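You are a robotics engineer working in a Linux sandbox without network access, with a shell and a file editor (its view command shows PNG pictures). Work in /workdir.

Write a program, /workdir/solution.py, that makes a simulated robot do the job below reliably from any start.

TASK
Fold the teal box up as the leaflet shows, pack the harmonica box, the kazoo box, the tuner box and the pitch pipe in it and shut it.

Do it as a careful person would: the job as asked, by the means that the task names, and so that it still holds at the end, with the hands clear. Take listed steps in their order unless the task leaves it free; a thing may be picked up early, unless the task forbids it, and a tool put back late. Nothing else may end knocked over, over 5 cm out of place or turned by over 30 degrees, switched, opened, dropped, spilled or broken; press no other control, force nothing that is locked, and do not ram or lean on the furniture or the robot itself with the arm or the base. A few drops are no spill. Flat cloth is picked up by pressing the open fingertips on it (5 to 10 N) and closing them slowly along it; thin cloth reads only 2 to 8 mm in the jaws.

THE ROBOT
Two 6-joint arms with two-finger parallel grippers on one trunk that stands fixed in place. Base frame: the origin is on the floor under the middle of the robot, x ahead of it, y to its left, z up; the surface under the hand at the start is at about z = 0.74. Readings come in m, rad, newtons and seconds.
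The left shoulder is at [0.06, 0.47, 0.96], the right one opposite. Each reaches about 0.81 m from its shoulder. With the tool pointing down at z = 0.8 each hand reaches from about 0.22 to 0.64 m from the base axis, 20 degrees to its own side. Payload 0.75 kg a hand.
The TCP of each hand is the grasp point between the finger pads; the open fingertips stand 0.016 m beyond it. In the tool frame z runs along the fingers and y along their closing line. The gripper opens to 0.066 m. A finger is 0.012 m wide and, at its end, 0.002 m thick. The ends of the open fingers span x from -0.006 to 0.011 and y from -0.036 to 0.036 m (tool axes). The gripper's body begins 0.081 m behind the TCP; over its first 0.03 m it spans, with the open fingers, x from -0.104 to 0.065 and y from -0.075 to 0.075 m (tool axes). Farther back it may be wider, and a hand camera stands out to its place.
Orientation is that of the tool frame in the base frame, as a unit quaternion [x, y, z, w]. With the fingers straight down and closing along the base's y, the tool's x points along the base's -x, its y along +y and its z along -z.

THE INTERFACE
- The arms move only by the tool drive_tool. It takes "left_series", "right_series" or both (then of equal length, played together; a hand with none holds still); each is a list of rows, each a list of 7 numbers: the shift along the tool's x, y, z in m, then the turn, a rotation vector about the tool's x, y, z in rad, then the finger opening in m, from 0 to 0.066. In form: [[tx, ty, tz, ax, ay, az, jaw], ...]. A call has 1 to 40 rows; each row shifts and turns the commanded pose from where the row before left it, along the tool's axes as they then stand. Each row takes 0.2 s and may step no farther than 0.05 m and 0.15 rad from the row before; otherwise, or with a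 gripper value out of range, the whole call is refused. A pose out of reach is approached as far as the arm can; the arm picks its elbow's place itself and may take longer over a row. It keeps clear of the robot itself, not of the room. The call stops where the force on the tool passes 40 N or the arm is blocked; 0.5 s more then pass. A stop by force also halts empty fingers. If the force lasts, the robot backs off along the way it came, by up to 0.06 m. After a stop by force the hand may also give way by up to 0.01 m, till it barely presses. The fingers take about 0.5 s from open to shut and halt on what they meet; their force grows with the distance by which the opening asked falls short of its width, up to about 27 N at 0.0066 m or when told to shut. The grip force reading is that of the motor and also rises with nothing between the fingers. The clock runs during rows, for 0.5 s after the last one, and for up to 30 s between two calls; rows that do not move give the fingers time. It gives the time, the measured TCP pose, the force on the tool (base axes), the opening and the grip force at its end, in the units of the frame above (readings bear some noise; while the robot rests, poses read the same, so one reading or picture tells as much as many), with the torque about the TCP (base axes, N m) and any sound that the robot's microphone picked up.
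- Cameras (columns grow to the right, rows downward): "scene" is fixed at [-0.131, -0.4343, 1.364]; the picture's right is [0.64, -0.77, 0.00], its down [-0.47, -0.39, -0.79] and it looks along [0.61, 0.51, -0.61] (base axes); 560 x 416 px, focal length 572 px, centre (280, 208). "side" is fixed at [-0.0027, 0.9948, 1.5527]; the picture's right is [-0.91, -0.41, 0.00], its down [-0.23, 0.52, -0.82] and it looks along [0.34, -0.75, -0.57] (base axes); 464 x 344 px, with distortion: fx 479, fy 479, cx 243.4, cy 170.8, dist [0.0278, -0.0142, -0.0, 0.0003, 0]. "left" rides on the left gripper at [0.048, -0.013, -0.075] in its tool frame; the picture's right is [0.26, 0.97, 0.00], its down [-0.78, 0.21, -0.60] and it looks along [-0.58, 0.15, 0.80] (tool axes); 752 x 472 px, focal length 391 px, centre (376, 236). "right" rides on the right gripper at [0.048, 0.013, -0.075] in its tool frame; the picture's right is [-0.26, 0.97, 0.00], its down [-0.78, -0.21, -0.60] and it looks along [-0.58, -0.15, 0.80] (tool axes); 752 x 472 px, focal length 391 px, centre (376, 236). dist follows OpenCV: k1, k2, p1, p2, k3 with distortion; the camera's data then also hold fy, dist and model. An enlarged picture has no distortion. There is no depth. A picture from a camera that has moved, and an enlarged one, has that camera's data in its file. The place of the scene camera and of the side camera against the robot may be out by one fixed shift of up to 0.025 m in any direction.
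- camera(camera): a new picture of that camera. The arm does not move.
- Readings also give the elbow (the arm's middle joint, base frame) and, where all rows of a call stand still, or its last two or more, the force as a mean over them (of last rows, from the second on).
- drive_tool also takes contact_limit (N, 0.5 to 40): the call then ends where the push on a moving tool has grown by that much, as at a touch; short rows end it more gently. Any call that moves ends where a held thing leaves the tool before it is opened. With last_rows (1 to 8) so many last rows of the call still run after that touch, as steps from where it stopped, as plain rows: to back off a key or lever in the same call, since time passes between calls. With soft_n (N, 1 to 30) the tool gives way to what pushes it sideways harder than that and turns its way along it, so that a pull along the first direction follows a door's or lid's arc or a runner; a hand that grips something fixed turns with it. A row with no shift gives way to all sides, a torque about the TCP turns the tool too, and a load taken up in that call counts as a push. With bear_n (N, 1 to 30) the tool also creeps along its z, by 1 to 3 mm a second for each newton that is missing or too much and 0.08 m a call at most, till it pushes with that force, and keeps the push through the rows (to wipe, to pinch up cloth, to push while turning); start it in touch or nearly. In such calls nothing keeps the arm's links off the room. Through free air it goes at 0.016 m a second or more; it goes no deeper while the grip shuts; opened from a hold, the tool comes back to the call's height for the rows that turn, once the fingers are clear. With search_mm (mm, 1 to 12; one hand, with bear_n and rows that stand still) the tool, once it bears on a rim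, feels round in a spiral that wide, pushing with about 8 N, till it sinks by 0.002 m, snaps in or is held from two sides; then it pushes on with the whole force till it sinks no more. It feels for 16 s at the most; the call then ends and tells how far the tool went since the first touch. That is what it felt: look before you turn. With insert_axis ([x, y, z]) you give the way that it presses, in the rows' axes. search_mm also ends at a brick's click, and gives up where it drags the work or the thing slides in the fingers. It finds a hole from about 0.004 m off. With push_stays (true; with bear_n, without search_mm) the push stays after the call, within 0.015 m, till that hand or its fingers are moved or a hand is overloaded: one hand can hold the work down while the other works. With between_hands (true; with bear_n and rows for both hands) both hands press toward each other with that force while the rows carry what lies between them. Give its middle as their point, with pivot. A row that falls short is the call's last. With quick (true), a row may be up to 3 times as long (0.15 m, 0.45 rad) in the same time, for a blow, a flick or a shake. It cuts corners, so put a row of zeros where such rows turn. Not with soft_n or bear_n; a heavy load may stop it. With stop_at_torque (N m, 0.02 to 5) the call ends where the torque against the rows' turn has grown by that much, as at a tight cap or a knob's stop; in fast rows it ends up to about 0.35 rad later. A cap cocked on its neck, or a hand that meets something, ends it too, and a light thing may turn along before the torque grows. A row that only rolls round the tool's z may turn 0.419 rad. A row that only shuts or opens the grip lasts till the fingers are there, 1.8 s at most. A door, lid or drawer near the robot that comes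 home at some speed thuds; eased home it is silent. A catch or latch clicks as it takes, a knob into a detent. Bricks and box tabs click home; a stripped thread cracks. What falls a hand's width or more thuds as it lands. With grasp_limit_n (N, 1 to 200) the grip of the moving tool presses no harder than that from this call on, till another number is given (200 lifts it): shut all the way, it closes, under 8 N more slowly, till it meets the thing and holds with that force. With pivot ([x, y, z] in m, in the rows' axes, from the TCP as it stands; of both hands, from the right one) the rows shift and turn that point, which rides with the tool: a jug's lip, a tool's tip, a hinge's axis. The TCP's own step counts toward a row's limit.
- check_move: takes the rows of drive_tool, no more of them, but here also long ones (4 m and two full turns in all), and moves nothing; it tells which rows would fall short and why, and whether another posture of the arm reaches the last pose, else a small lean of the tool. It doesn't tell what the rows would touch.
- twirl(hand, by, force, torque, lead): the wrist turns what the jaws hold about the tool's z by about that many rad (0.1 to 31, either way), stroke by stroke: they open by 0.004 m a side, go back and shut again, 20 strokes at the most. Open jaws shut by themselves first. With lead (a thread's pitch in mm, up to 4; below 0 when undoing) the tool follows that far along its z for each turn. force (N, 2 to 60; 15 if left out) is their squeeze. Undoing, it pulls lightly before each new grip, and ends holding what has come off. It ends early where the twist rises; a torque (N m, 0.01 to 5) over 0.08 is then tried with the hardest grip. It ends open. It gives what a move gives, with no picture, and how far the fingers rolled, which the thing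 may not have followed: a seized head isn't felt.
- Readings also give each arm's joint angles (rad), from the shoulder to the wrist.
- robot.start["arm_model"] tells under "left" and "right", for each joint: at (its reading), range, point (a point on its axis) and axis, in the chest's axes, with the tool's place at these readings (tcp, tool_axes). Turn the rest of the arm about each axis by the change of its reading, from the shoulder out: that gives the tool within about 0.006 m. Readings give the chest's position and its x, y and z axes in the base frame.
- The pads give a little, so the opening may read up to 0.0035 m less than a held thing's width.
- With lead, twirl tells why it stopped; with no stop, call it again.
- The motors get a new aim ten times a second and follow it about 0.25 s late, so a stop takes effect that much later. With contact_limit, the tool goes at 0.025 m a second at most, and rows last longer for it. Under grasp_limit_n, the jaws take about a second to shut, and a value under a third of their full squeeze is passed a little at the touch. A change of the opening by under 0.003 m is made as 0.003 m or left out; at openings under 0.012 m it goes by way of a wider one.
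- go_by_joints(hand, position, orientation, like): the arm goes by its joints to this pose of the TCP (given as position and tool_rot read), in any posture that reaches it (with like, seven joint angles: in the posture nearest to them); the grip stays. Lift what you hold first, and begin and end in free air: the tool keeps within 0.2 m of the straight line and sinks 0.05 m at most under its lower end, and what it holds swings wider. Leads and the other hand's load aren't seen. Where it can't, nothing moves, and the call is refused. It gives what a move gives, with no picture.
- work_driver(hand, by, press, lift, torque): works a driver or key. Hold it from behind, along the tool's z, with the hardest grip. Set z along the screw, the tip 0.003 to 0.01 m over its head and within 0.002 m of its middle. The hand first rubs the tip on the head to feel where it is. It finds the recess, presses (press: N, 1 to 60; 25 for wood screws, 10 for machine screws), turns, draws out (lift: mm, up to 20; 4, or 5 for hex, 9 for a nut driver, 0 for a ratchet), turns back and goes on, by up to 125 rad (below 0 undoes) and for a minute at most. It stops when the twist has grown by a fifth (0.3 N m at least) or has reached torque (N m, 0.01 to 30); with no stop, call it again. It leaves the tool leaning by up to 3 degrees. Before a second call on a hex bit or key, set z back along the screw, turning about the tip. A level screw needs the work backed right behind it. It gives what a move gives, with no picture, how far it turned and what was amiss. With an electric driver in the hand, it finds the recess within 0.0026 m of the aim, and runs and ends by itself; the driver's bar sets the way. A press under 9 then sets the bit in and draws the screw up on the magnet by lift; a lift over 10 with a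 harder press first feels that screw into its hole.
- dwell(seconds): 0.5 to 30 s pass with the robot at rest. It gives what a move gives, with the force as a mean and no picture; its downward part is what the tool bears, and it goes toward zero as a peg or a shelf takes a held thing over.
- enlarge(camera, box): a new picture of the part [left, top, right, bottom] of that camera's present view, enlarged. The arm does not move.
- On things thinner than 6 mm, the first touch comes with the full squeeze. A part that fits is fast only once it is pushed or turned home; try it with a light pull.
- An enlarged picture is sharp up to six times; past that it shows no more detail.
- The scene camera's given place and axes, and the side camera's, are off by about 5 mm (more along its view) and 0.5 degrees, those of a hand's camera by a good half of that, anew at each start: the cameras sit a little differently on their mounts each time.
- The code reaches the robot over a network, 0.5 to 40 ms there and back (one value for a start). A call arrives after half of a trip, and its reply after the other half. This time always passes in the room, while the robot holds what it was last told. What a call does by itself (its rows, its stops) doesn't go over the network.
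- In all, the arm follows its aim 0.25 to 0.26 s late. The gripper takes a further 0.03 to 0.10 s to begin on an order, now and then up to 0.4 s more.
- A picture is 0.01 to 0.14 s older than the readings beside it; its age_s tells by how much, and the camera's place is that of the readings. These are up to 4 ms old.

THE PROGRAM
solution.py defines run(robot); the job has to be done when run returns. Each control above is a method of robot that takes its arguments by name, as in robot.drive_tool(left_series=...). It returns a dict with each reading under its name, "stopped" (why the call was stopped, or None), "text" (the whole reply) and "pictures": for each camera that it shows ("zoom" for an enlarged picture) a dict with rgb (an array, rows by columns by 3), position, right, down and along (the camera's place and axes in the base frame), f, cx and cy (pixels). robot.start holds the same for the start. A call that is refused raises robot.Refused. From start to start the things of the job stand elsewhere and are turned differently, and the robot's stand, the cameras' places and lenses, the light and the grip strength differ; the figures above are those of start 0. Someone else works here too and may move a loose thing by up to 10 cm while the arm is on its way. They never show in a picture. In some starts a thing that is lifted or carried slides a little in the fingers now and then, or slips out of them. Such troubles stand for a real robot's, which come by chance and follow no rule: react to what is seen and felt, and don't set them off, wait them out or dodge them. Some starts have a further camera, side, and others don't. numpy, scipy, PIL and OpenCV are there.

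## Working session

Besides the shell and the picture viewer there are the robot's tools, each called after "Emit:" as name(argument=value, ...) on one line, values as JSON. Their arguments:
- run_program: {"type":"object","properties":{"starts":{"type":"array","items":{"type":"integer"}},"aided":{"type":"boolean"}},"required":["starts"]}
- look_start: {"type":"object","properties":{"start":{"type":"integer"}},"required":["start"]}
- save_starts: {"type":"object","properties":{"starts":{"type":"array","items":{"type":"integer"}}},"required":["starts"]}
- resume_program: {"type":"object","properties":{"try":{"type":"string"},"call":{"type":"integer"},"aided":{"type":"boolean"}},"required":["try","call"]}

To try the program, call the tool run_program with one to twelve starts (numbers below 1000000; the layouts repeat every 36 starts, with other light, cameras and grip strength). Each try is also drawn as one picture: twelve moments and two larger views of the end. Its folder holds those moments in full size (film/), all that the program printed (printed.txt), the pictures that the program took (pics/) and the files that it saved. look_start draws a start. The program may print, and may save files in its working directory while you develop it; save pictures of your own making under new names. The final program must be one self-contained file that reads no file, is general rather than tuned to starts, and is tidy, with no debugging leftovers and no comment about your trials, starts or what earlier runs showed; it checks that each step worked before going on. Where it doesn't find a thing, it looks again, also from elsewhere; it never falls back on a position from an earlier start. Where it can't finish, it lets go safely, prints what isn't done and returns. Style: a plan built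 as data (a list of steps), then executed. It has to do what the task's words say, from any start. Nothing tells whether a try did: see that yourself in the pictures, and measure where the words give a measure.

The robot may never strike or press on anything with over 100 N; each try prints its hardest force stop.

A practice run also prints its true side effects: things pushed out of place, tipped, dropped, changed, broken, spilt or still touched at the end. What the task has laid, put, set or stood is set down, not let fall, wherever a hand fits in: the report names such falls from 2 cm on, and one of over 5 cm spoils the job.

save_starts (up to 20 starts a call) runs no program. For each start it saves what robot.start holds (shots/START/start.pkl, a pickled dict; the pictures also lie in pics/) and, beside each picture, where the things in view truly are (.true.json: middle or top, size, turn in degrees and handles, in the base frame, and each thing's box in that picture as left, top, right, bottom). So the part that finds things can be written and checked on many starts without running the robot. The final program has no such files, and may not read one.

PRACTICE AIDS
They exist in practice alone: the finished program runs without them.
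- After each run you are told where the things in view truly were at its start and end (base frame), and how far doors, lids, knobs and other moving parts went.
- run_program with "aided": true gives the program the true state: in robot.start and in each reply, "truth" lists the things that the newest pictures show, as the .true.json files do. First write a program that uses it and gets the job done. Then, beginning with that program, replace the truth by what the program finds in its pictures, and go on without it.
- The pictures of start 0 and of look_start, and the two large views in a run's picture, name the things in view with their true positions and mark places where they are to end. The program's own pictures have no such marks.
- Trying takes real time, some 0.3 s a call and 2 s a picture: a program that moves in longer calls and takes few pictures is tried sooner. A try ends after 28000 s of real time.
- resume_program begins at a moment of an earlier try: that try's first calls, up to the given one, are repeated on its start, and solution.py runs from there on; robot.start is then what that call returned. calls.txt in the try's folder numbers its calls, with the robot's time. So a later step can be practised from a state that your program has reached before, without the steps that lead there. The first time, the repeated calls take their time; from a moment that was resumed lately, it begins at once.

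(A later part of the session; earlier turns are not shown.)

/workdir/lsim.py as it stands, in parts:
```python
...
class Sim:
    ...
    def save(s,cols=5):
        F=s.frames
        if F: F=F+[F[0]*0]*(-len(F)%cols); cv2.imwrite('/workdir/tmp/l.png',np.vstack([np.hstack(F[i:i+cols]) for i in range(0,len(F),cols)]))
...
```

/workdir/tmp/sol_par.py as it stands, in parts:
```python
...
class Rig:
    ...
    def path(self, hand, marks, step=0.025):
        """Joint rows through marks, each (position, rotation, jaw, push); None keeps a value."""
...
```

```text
truly, at the start (base frame, m): teal box middle [0.51, 0.172, 0.741], turned 0.0 degrees; harmonica box middle [0.488, -0.124, 0.759], turned -96.0 degrees; teal box inside top [0.51, 0.173, 0.743], turned 0.0 degrees; kazoo box middle [0.561, -0.13, 0.759], turned -93.0 degrees; tuner box middle [0.414, -0.117, 0.759], turned -99.0 degrees; pitch pipe middle [0.638, -0.136, 0.757], turned -95.0 degrees; teal box left side middle [0.39, 0.172, 0.741], turned to 0.0 degrees (shut 90.0, open 0.0); teal box left front ear middle [0.39, 0.069, 0.741], turned to -0.0 degrees (shut 90.0, open 0.0); teal box left back ear middle [0.39, 0.272, 0.741], turned to 0.0 degrees (shut 90.0, open 0.0); teal box front wall middle [0.51, 0.071, 0.741], turned to -0.0 degrees (shut 90.0, open 0.0); teal box wall top middle [0.51, 0.043, 0.741], turned to -0.0 degrees (shut 90.0, open 0.0); goods board middle [0.528, -0.127, 0.744], turned -95.0 degrees; teal box back wall middle [0.51, 0.272, 0.741], turned to -0.0 degrees (shut 90.0, open 0.0); teal box inner wall middle [0.51, 0.016, 0.741], turned to 0.0 degrees (shut 90.0, open 0.0); teal box left lid wing middle [0.4, 0.371, 0.741], turned to 0.0 degrees (shut 90.0, open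 0.0); teal box lid middle [0.51, 0.368, 0.741], turned to 0.0 degrees (shut 90.0, open 0.0)
truly, at the end (base frame, m): teal box middle [0.38, 0.081, 0.741], turned -20.0 degrees; harmonica box middle [0.436, 0.067, 0.754], turned -108.0 degrees; teal box inside top [0.38, 0.082, 0.743], turned -20.0 degrees; kazoo box middle [0.386, 0.074, 0.754], turned -110.0 degrees; tuner box middle [0.347, 0.129, 0.754], turned -109.0 degrees; teal box wall top middle [0.355, 0.011, 0.789], turned to 93.3 degrees (shut 90.0, open 0.0); goods board middle [0.528, -0.127, 0.744], turned -95.0 degrees; teal box front wall middle [0.354, 0.008, 0.766], turned to 89.4 degrees (shut 90.0, open 0.0); teal box left back ear middle [0.339, 0.173, 0.766], turned to 89.5 degrees (shut 90.0, open 0.0); teal box inner wall middle [0.356, 0.015, 0.766], turned to 85.8 degrees (shut 90.0, open 0.0); teal box lid flap middle [0.358, 0.019, 0.763], turned to 85.9 degrees (shut 90.0, open 0.0); teal box left front ear middle [0.292, 0.034, 0.766], turned to 89.6 degrees (shut 90.0, open 0.0); teal box back wall middle [0.406, 0.153, 0.766], turned to 88.7 degrees (shut 90.0, open 0.0); recorder foot joint middle [0.43, 0.68, 0.762], turned -90.0 degrees; teal box left lid wing middle [0.295, 0.115, 0.768], turned to 91.4 degrees (shut 90.0, open 0.0); teal box left side middle [0.289, 0.113, 0.766], turned to 89.6 degrees (shut 90.0, open 0.0)
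truly, parts that move: teal box left side turns from 90 (shut) to 0 (open) degrees: 0 at the start, 0 to 149.8 on the way, 89.6 at the end; teal box left front ear turns from 90 (shut) to 0 (open) degrees: -0 at the start, -28.4 to 147.3 on the way, 89.6 at the end; teal box left back ear turns from 90 (shut) to 0 (open) degrees: 0 at the start, -28.6 to 170.6 on the way, 89.5 at the end; teal box front wall turns from 90 (shut) to 0 (open) degrees: -0 at the start, -4.1 to 91.8 on the way, 89.4 at the end; teal box wall top turns from 90 (shut) to 0 (open) degrees: -0 at the start, -0.1 to 96.2 on the way, 93.3 at the end; teal box back wall turns from 90 (shut) to 0 (open) degrees: -0 at the start, -1.1 to 90.5 on the way, 88.7 at the end; teal box inner wall turns from 90 (shut) to 0 (open) degrees: 0 at the start, -1.4 to 109.6 on the way, 85.8 at the end; teal box left lid wing turns from 90 (shut) to 0 (open) degrees: 0 at the start, 0 to 166.5 on the way, 91.4 at the end
The box is folded, packed and shut.

start 745: the program ran to its end; ended at 1376 s after 1506 calls; force stops 2, the hardest at 40 N; side effects: none; picture: runs/065_start745/film.png
truly, at the start (base frame, m): teal box middle [0.462, 0.084, 0.741], turned 10.0 degrees; harmonica box middle [0.497, -0.256, 0.759], turned -101.0 degrees; teal box inside top [0.462, 0.086, 0.743], turned 10.0 degrees; kazoo box middle [0.569, -0.268, 0.759], turned -98.0 degrees; tuner box middle [0.423, -0.244, 0.759], turned -104.0 degrees; pitch pipe middle [0.645, -0.281, 0.757], turned -100.0 degrees; teal box left side middle [0.343, 0.064, 0.741], turned to 0.0 degrees (shut 90.0, open 0.0); teal box left back ear middle [0.327, 0.163, 0.741], turned to 0.0 degrees (shut 90.0, open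 0.0); teal box left front ear middle [0.361, -0.037, 0.741], turned to -0.0 degrees (shut 90.0, open 0.0); goods board middle [0.537, -0.263, 0.744], turned -100.0 degrees; teal box left lid wing middle [0.32, 0.262, 0.741], turned to 0.0 degrees (shut 90.0, open 0.0); teal box back wall middle [0.446, 0.183, 0.741], turned to -0.0 degrees (shut 90.0, open 0.0); teal box inner wall middle [0.488, -0.069, 0.741], turned to 0.0 degrees (shut 90.0, open 0.0); teal box front wall middle [0.479, -0.015, 0.741], turned to -0.0 degrees (shut 90.0, open 0.0); teal box wall top middle [0.484, -0.042, 0.741], turned to -0.0 degrees (shut 90.0, open 0.0); teal box lid middle [0.43, 0.278, 0.741], turned to 0.0 degrees (shut 90.0, open 0.0)
truly, at the end (base frame, m): teal box middle [0.358, 0.089, 0.741], turned -21.0 degrees; harmonica box middle [0.408, 0.073, 0.754], turned -110.0 degrees; teal box inside top [0.359, 0.091, 0.743], turned -21.0 degrees; kazoo box middle [0.364, 0.086, 0.754], turned -110.0 degrees; tuner box middle [0.327, 0.137, 0.754], turned -111.0 degrees; pitch pipe middle [0.301, 0.07, 0.752], turned -48.0 degrees; recorder foot joint middle [0.429, 0.543, 0.763], turned -92.0 degrees; goods board middle [0.537, -0.263, 0.744], turned -100.0 degrees; recorder middle joint middle [0.37, 0.62, 0.76], turned -92.0 degrees; teal box left back ear middle [0.319, 0.183, 0.766], turned to 89.6 degrees (shut 90.0, open 0.0); recorder rest middle [0.402, 0.62, 0.746], turned -92.0 degrees; teal box wall top middle [0.333, 0.021, 0.789], turned to 92.1 degrees (shut 90.0, open 0.0); teal box right front ear middle [0.396, -0.003, 0.766], turned to 89.6 degrees (shut 90.0, open 0.0); teal box front wall middle [0.332, 0.017, 0.766], turned to 89.4 degrees (shut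 90.0, open 0.0); teal box inner wall middle [0.334, 0.024, 0.766], turned to 87.1 degrees (shut 90.0, open 0.0); teal box back wall middle [0.385, 0.161, 0.766], turned to 89.7 degrees (shut 90.0, open 0.0)
truly, parts that move: teal box left side turns from 90 (shut) to 0 (open) degrees: 0 at the start, 0 to 146 on the way, 89.6 at the end; teal box left back ear turns from 90 (shut) to 0 (open) degrees: 0 at the start, -18.7 to 172 on the way, 89.6 at the end; teal box left front ear turns from 90 (shut) to 0 (open) degrees: -0 at the start, -18.6 to 146.6 on the way, 89.6 at the end; teal box left lid wing turns from 90 (shut) to 0 (open) degrees: 0 at the start, 0 to 168 on the way, 91.5 at the end; teal box back wall turns from 90 (shut) to 0 (open) degrees: -0 at the start, -0.9 to 90.5 on the way, 89.7 at the end; teal box inner wall turns from 90 (shut) to 0 (open) degrees: 0 at the start, 0 to 108.9 on the way, 87.1 at the end; teal box front wall turns from 90 (shut) to 0 (open) degrees: -0 at the start, -4.2 to 94.1 on the way, 89.4 at the end; teal box wall top turns from 90 (shut) to 0 (open) degrees: -0 at the start, -0.1 to 97.4 on the way, 92.1 at the end
The box is folded, packed and shut.

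start 746: the program ran to its end; ended at 1429 s after 1534 calls; force stops 3, the hardest at 40 N; side effects: none; picture: runs/065_start746/film.png
truly, at the start (base frame, m): teal box middle [0.477, 0.229, 0.741], turned 23.0 degrees; harmonica box middle [0.522, -0.192, 0.759], turned -1.0 degrees; teal box inside top [0.477, 0.231, 0.743], turned 23.0 degrees; kazoo box middle [0.52, -0.119, 0.759], turned 2.0 degrees; tuner box middle [0.523, -0.267, 0.759], turned -4.0 degrees; pitch pipe middle [0.519, -0.042, 0.757], turned 1.0 degrees; teal box left side middle [0.366, 0.183, 0.741], turned to 0.0 degrees (shut 90.0, open 0.0); teal box left front ear middle [0.406, 0.088, 0.741], turned to -0.0 degrees (shut 90.0, open 0.0); teal box left back ear middle [0.328, 0.275, 0.741], turned to 0.0 degrees (shut 90.0, open 0.0); teal box front wall middle [0.516, 0.136, 0.741], turned to -0.0 degrees (shut 90.0, open 0.0); teal box wall top middle [0.527, 0.111, 0.741], turned to -0.0 degrees (shut 90.0, open 0.0); teal box inner wall middle [0.537, 0.086, 0.741], turned to -0.0 degrees (shut 90.0, open 0.0); teal box back wall middle [0.439, 0.322, 0.741], turned to -0.0 degrees (shut 90.0, open 0.0); teal box left lid wing middle [0.299, 0.371, 0.741], turned to 0.0 degrees (shut 90.0, open 0.0); teal box lid middle [0.402, 0.41, 0.741], turned to 0.0 degrees (shut 90.0, open 0.0); teal box right side middle [0.589, 0.276, 0.741], turned to 0.0 degrees (shut 90.0, open 0.0)
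truly, at the end (base frame, m): teal box middle [0.36, 0.096, 0.741], turned -19.0 degrees; harmonica box middle [0.413, 0.079, 0.754], turned 73.0 degrees; teal box inside top [0.36, 0.098, 0.743], turned -19.0 degrees; kazoo box middle [0.37, 0.09, 0.754], turned 74.0 degrees; tuner box middle [0.331, 0.146, 0.754], turned 73.0 degrees; pitch pipe middle [0.306, 0.075, 0.752], turned 28.0 degrees; goods board middle [0.521, -0.152, 0.744], turned 1.0 degrees; recorder foot joint middle [0.38, 0.63, 0.762], turned -90.0 degrees; teal box left back ear middle [0.318, 0.188, 0.766], turned to 89.4 degrees (shut 90.0, open 0.0); teal box wall top middle [0.336, 0.026, 0.789], turned to 91.0 degrees (shut 90.0, open 0.0); teal box right front ear middle [0.4, 0.005, 0.766], turned to 89.6 degrees (shut 90.0, open 0.0); teal box back wall middle [0.385, 0.169, 0.766], turned to 87.8 degrees (shut 90.0, open 0.0); teal box front wall middle [0.335, 0.023, 0.766], turned to 89.4 degrees (shut 90.0, open 0.0); teal box inner wall middle [0.337, 0.03, 0.766], turned to 88.2 degrees (shut 90.0, open 0.0); teal box lid flap middle [0.339, 0.034, 0.763], turned to 84.9 degrees (shut 90.0, open 0.0); teal box left lid wing middle [0.275, 0.13, 0.768], turned to 92.5 degrees (shut 90.0, open 0.0)
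truly, parts that move: teal box left side turns from 90 (shut) to 0 (open) degrees: 0 at the start, 0 to 148.7 on the way, 89.6 at the end; teal box left front ear turns from 90 (shut) to 0 (open) degrees: -0 at the start, -25.6 to 147.3 on the way, 89.6 at the end; teal box left back ear turns from 90 (shut) to 0 (open) degrees: 0 at the start, -25.7 to 171.6 on the way, 89.4 at the end; teal box front wall turns from 90 (shut) to 0 (open) degrees: -0 at the start, -3.6 to 92.2 on the way, 89.4 at the end; teal box wall top turns from 90 (shut) to 0 (open) degrees: -0 at the start, -0.1 to 96.8 on the way, 91 at the end; teal box inner wall turns from 90 (shut) to 0 (open) degrees: -0 at the start, -1.4 to 110.6 on the way, 88.2 at the end; teal box back wall turns from 90 (shut) to 0 (open) degrees: -0 at the start, -1.6 to 90.5 on the way, 87.8 at the end; teal box left lid wing turns from 90 (shut) to 0 (open) degrees: 0 at the start, 0 to 166.9 on the way, 92.5 at the end
The box is folded, packed and shut.
```

```bash
cd /workdir && python3 - <<'EOF'
from PIL import Image, ImageDraw
import glob,json,os
S=[720,723,724,726,729,732,734,736,739,743,745,746]
def sheet(pick,out):
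    W,H=470,295
    M=Image.new('RGB',(W*3,H*4))
    for i,s in enumerate(S):
        f=pick(sorted(glob.glob(f'runs/065_start{s}/pics/*_right.png')))
        im=Image.open(f).convert('RGB').resize((W,H)); ImageDraw.Draw(im).text((5,5),f'{s} {os.path.basename(f)}',fill='yellow')
        M.paste(im,((i%3)*W,(i//3)*H))
    M.save(out)
sheet(lambda f:f[-1],'tmp/shut065.png')
sheet(lambda f:f[-3],'tmp/packed065.png')
EOF
cat runs/065_*/printed.txt | sort | uniq -c
```

```text
     12 The box is folded, packed and shut.
```

View /workdir/tmp/shut065.png

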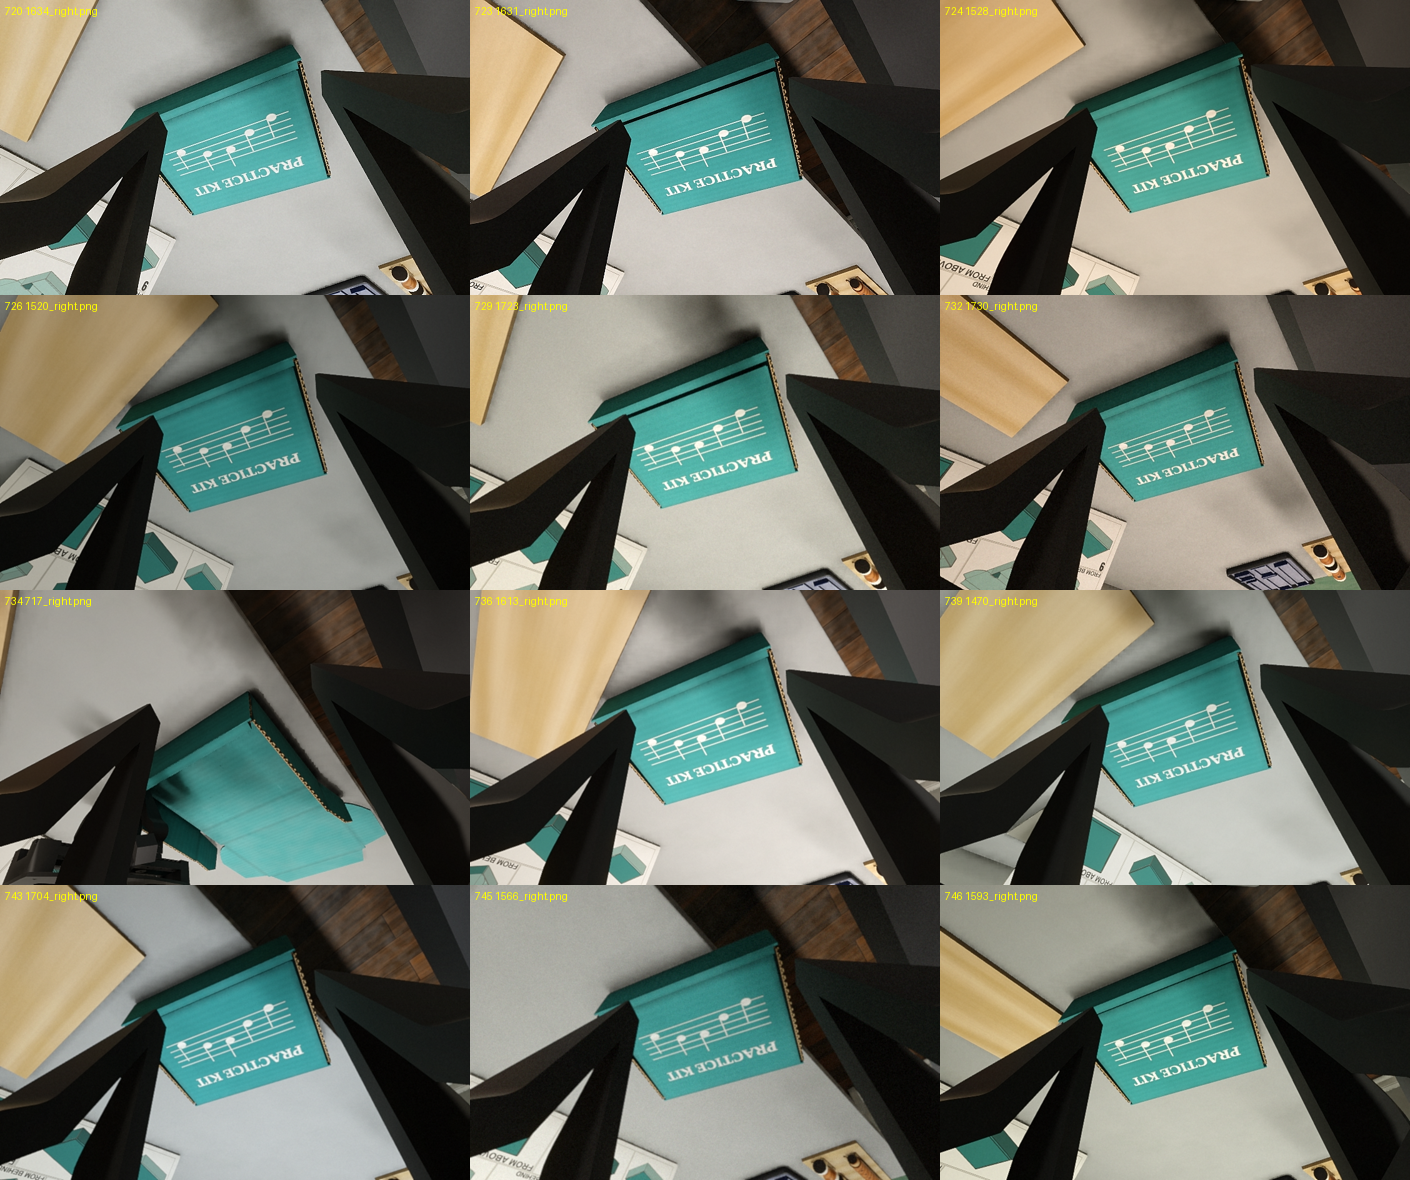

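View /workdir/tmp/packed065.png

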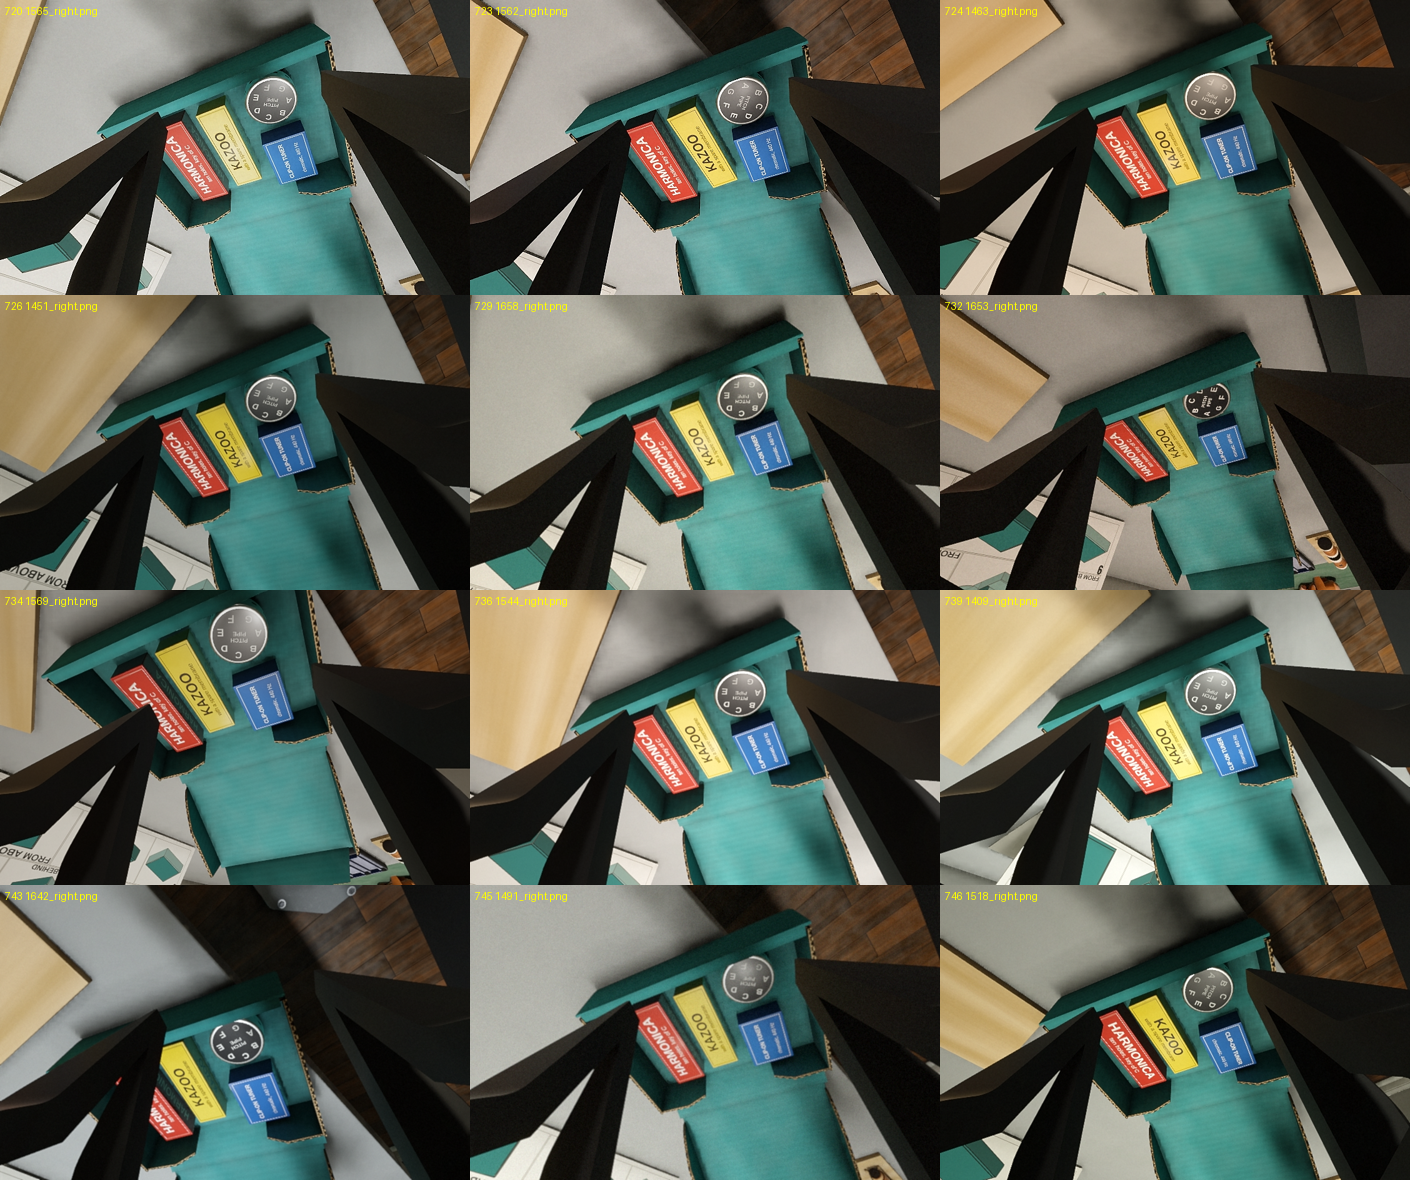

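```bash
cd /workdir && python3 - <<'EOF'
from PIL import Image, ImageDraw
import glob,os
M=Image.new('RGB',(1500,800))
for i,s in enumerate((734,723,729)):
    f=max(glob.glob(f'runs/065_start{s}/pics/*_right.png'),key=lambda p:int(os.path.basename(p).split('_')[0]))
    im=Image.open(f).convert('RGB').crop((160,40,580,376)).resize((500,400),Image.LANCZOS); ImageDraw.Draw(im).text((5,5),f'{s} {os.path.basename(f)}',fill='red'); M.paste(im,(500*i,0))
    M.paste(Image.open(f'runs/065_start{s}/film.png').crop((70,600,570,1000)),(500*i,400))
M.save('tmp/three.png')
import numpy as np
print('flap middle when back wall, lid and flap stand at 90:',0.7415+0.048-0.0398/2)
EOF
for s in 720 723 724 726 729 732 734 736 739 743 745 746; do echo -n "$s:$(ls runs/065_start$s/pics/*_right.png | wc -l) "; done; echo; cut -d' ' -f4- runs/065_*/calls.txt | sort | uniq -c | sort -rn | head; cmp solution.py final_065.py && cmp solution.py runs/065_start746/solution.py && echo "solution.py is the tested file"
```

```text
flap middle when back wall, lid and flap stand at 90: 0.7696000000000001
720:38 723:32 724:31 726:33 729:38 732:31 734:35 736:31 739:31 743:33 745:31 746:31 
   8001 drive_tool
   8001 check_move
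   1286 dwell
   1286 camera
     44 go_by_joints
solution.py is the tested file
```

View /workdir/tmp/three.png

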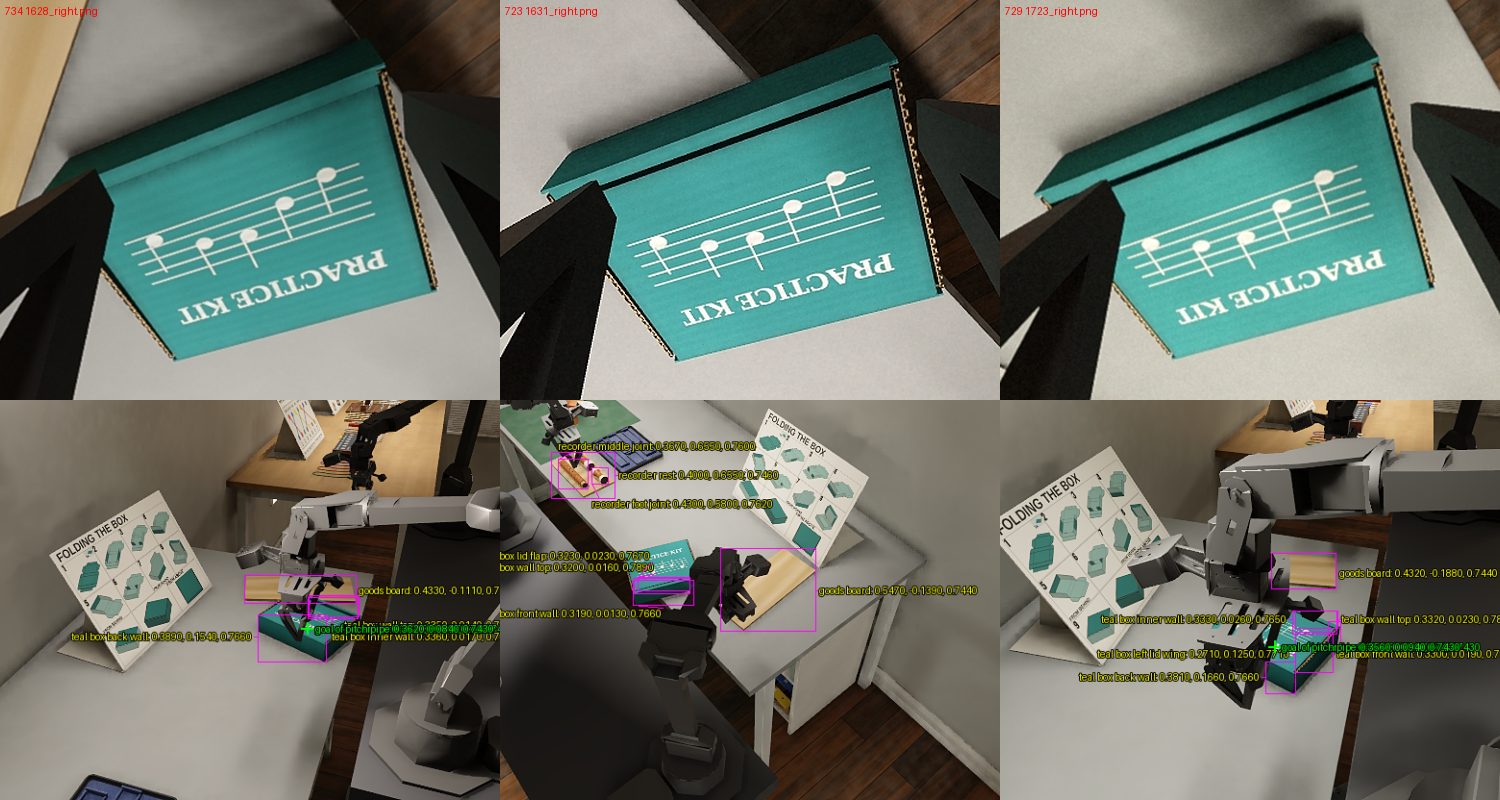

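```bash
cd /workdir && python3 - <<'EOF'
from PIL import Image, ImageDraw
import glob,os
W,H=250,157
M=Image.new('RGB',(W*7,H*8))
for j,s in enumerate((720,729)):
    F=sorted(glob.glob(f'runs/065_start{s}/pics/*_right.png'),key=lambda p:int(os.path.basename(p).split('_')[0]))[-28:]
    for i,f in enumerate(F):
        im=Image.open(f).convert('RGB').resize((W,H),Image.LANCZOS); ImageDraw.Draw(im).text((3,3),f'{s} {os.path.basename(f)[:-10]}',fill='red')
        M.paste(im,((i%7)*W,(j*4+i//7)*H))
M.save('tmp/extra.png')
EOF
```

```text
(no output)
```

View /workdir/tmp/extra.png

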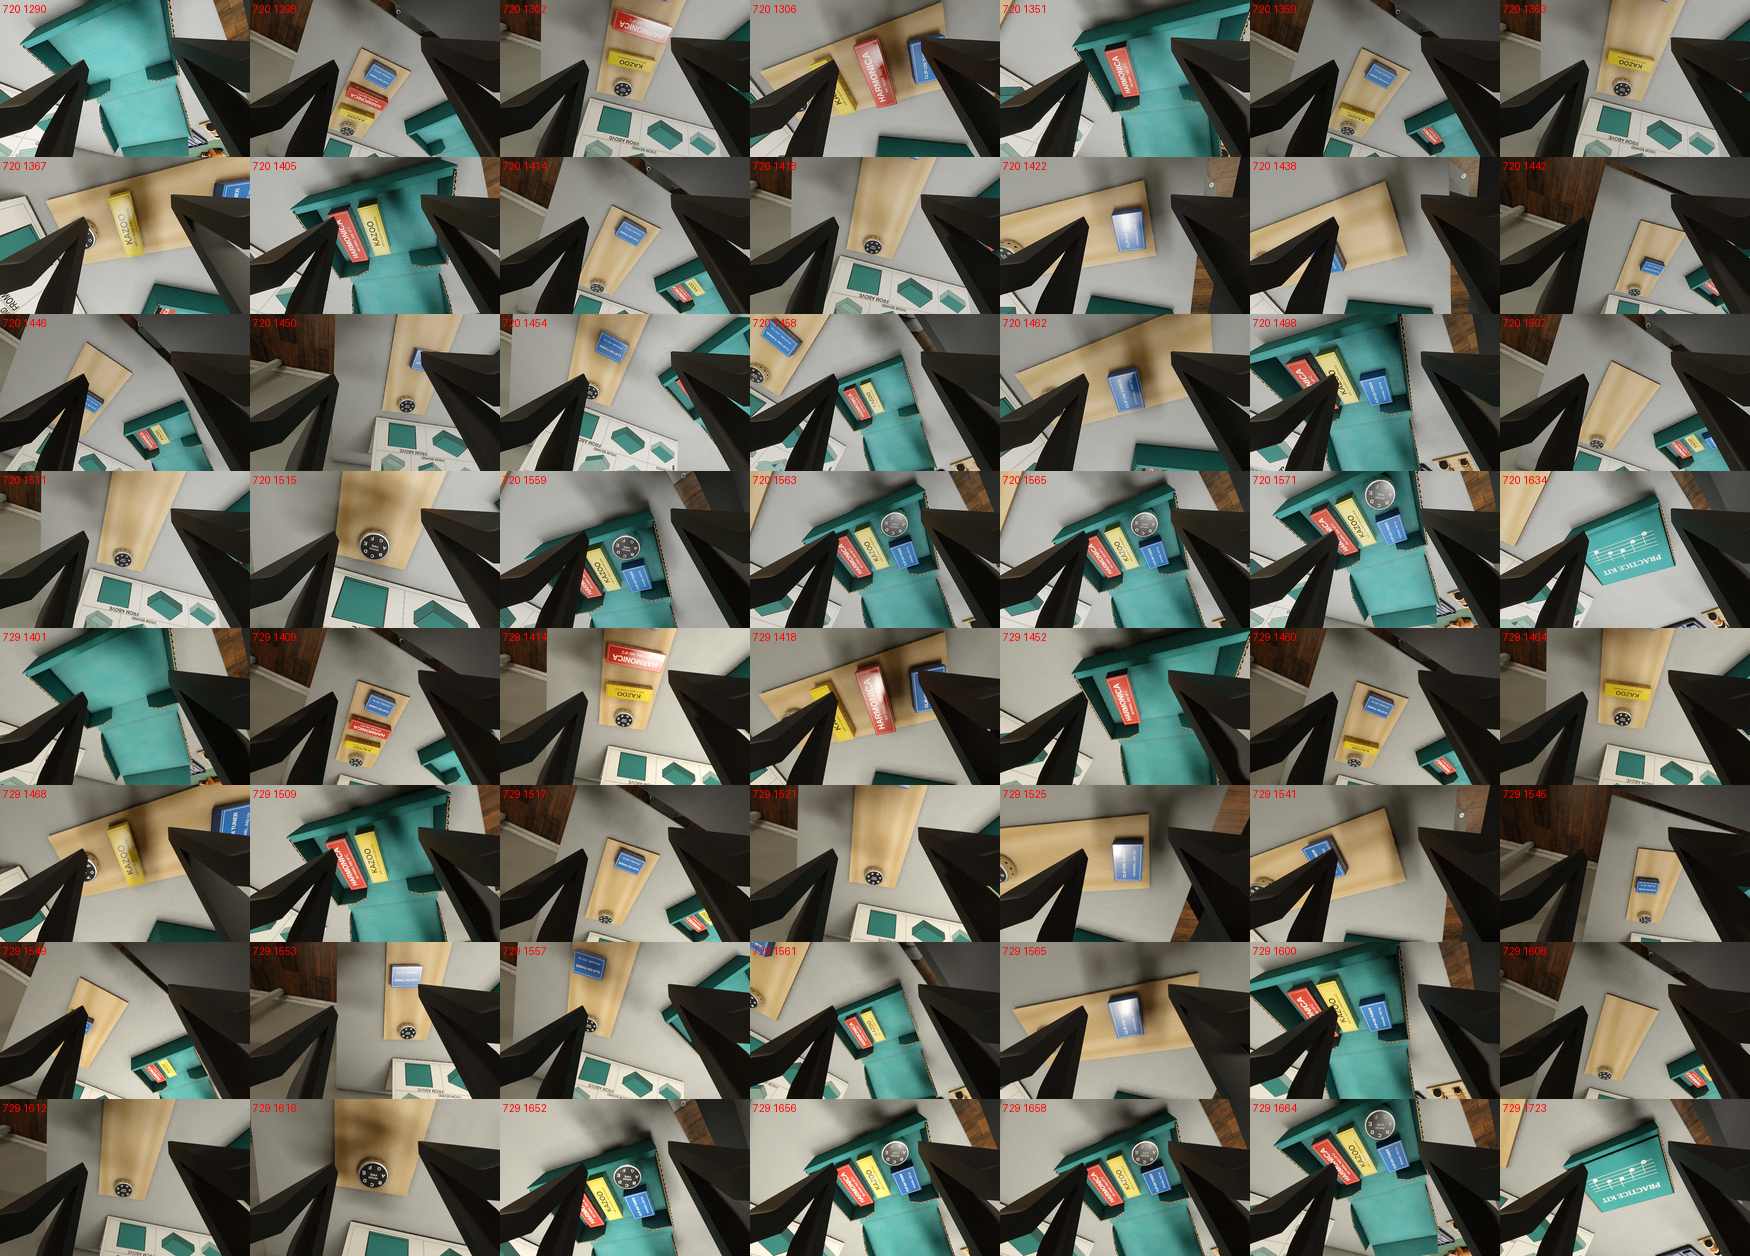

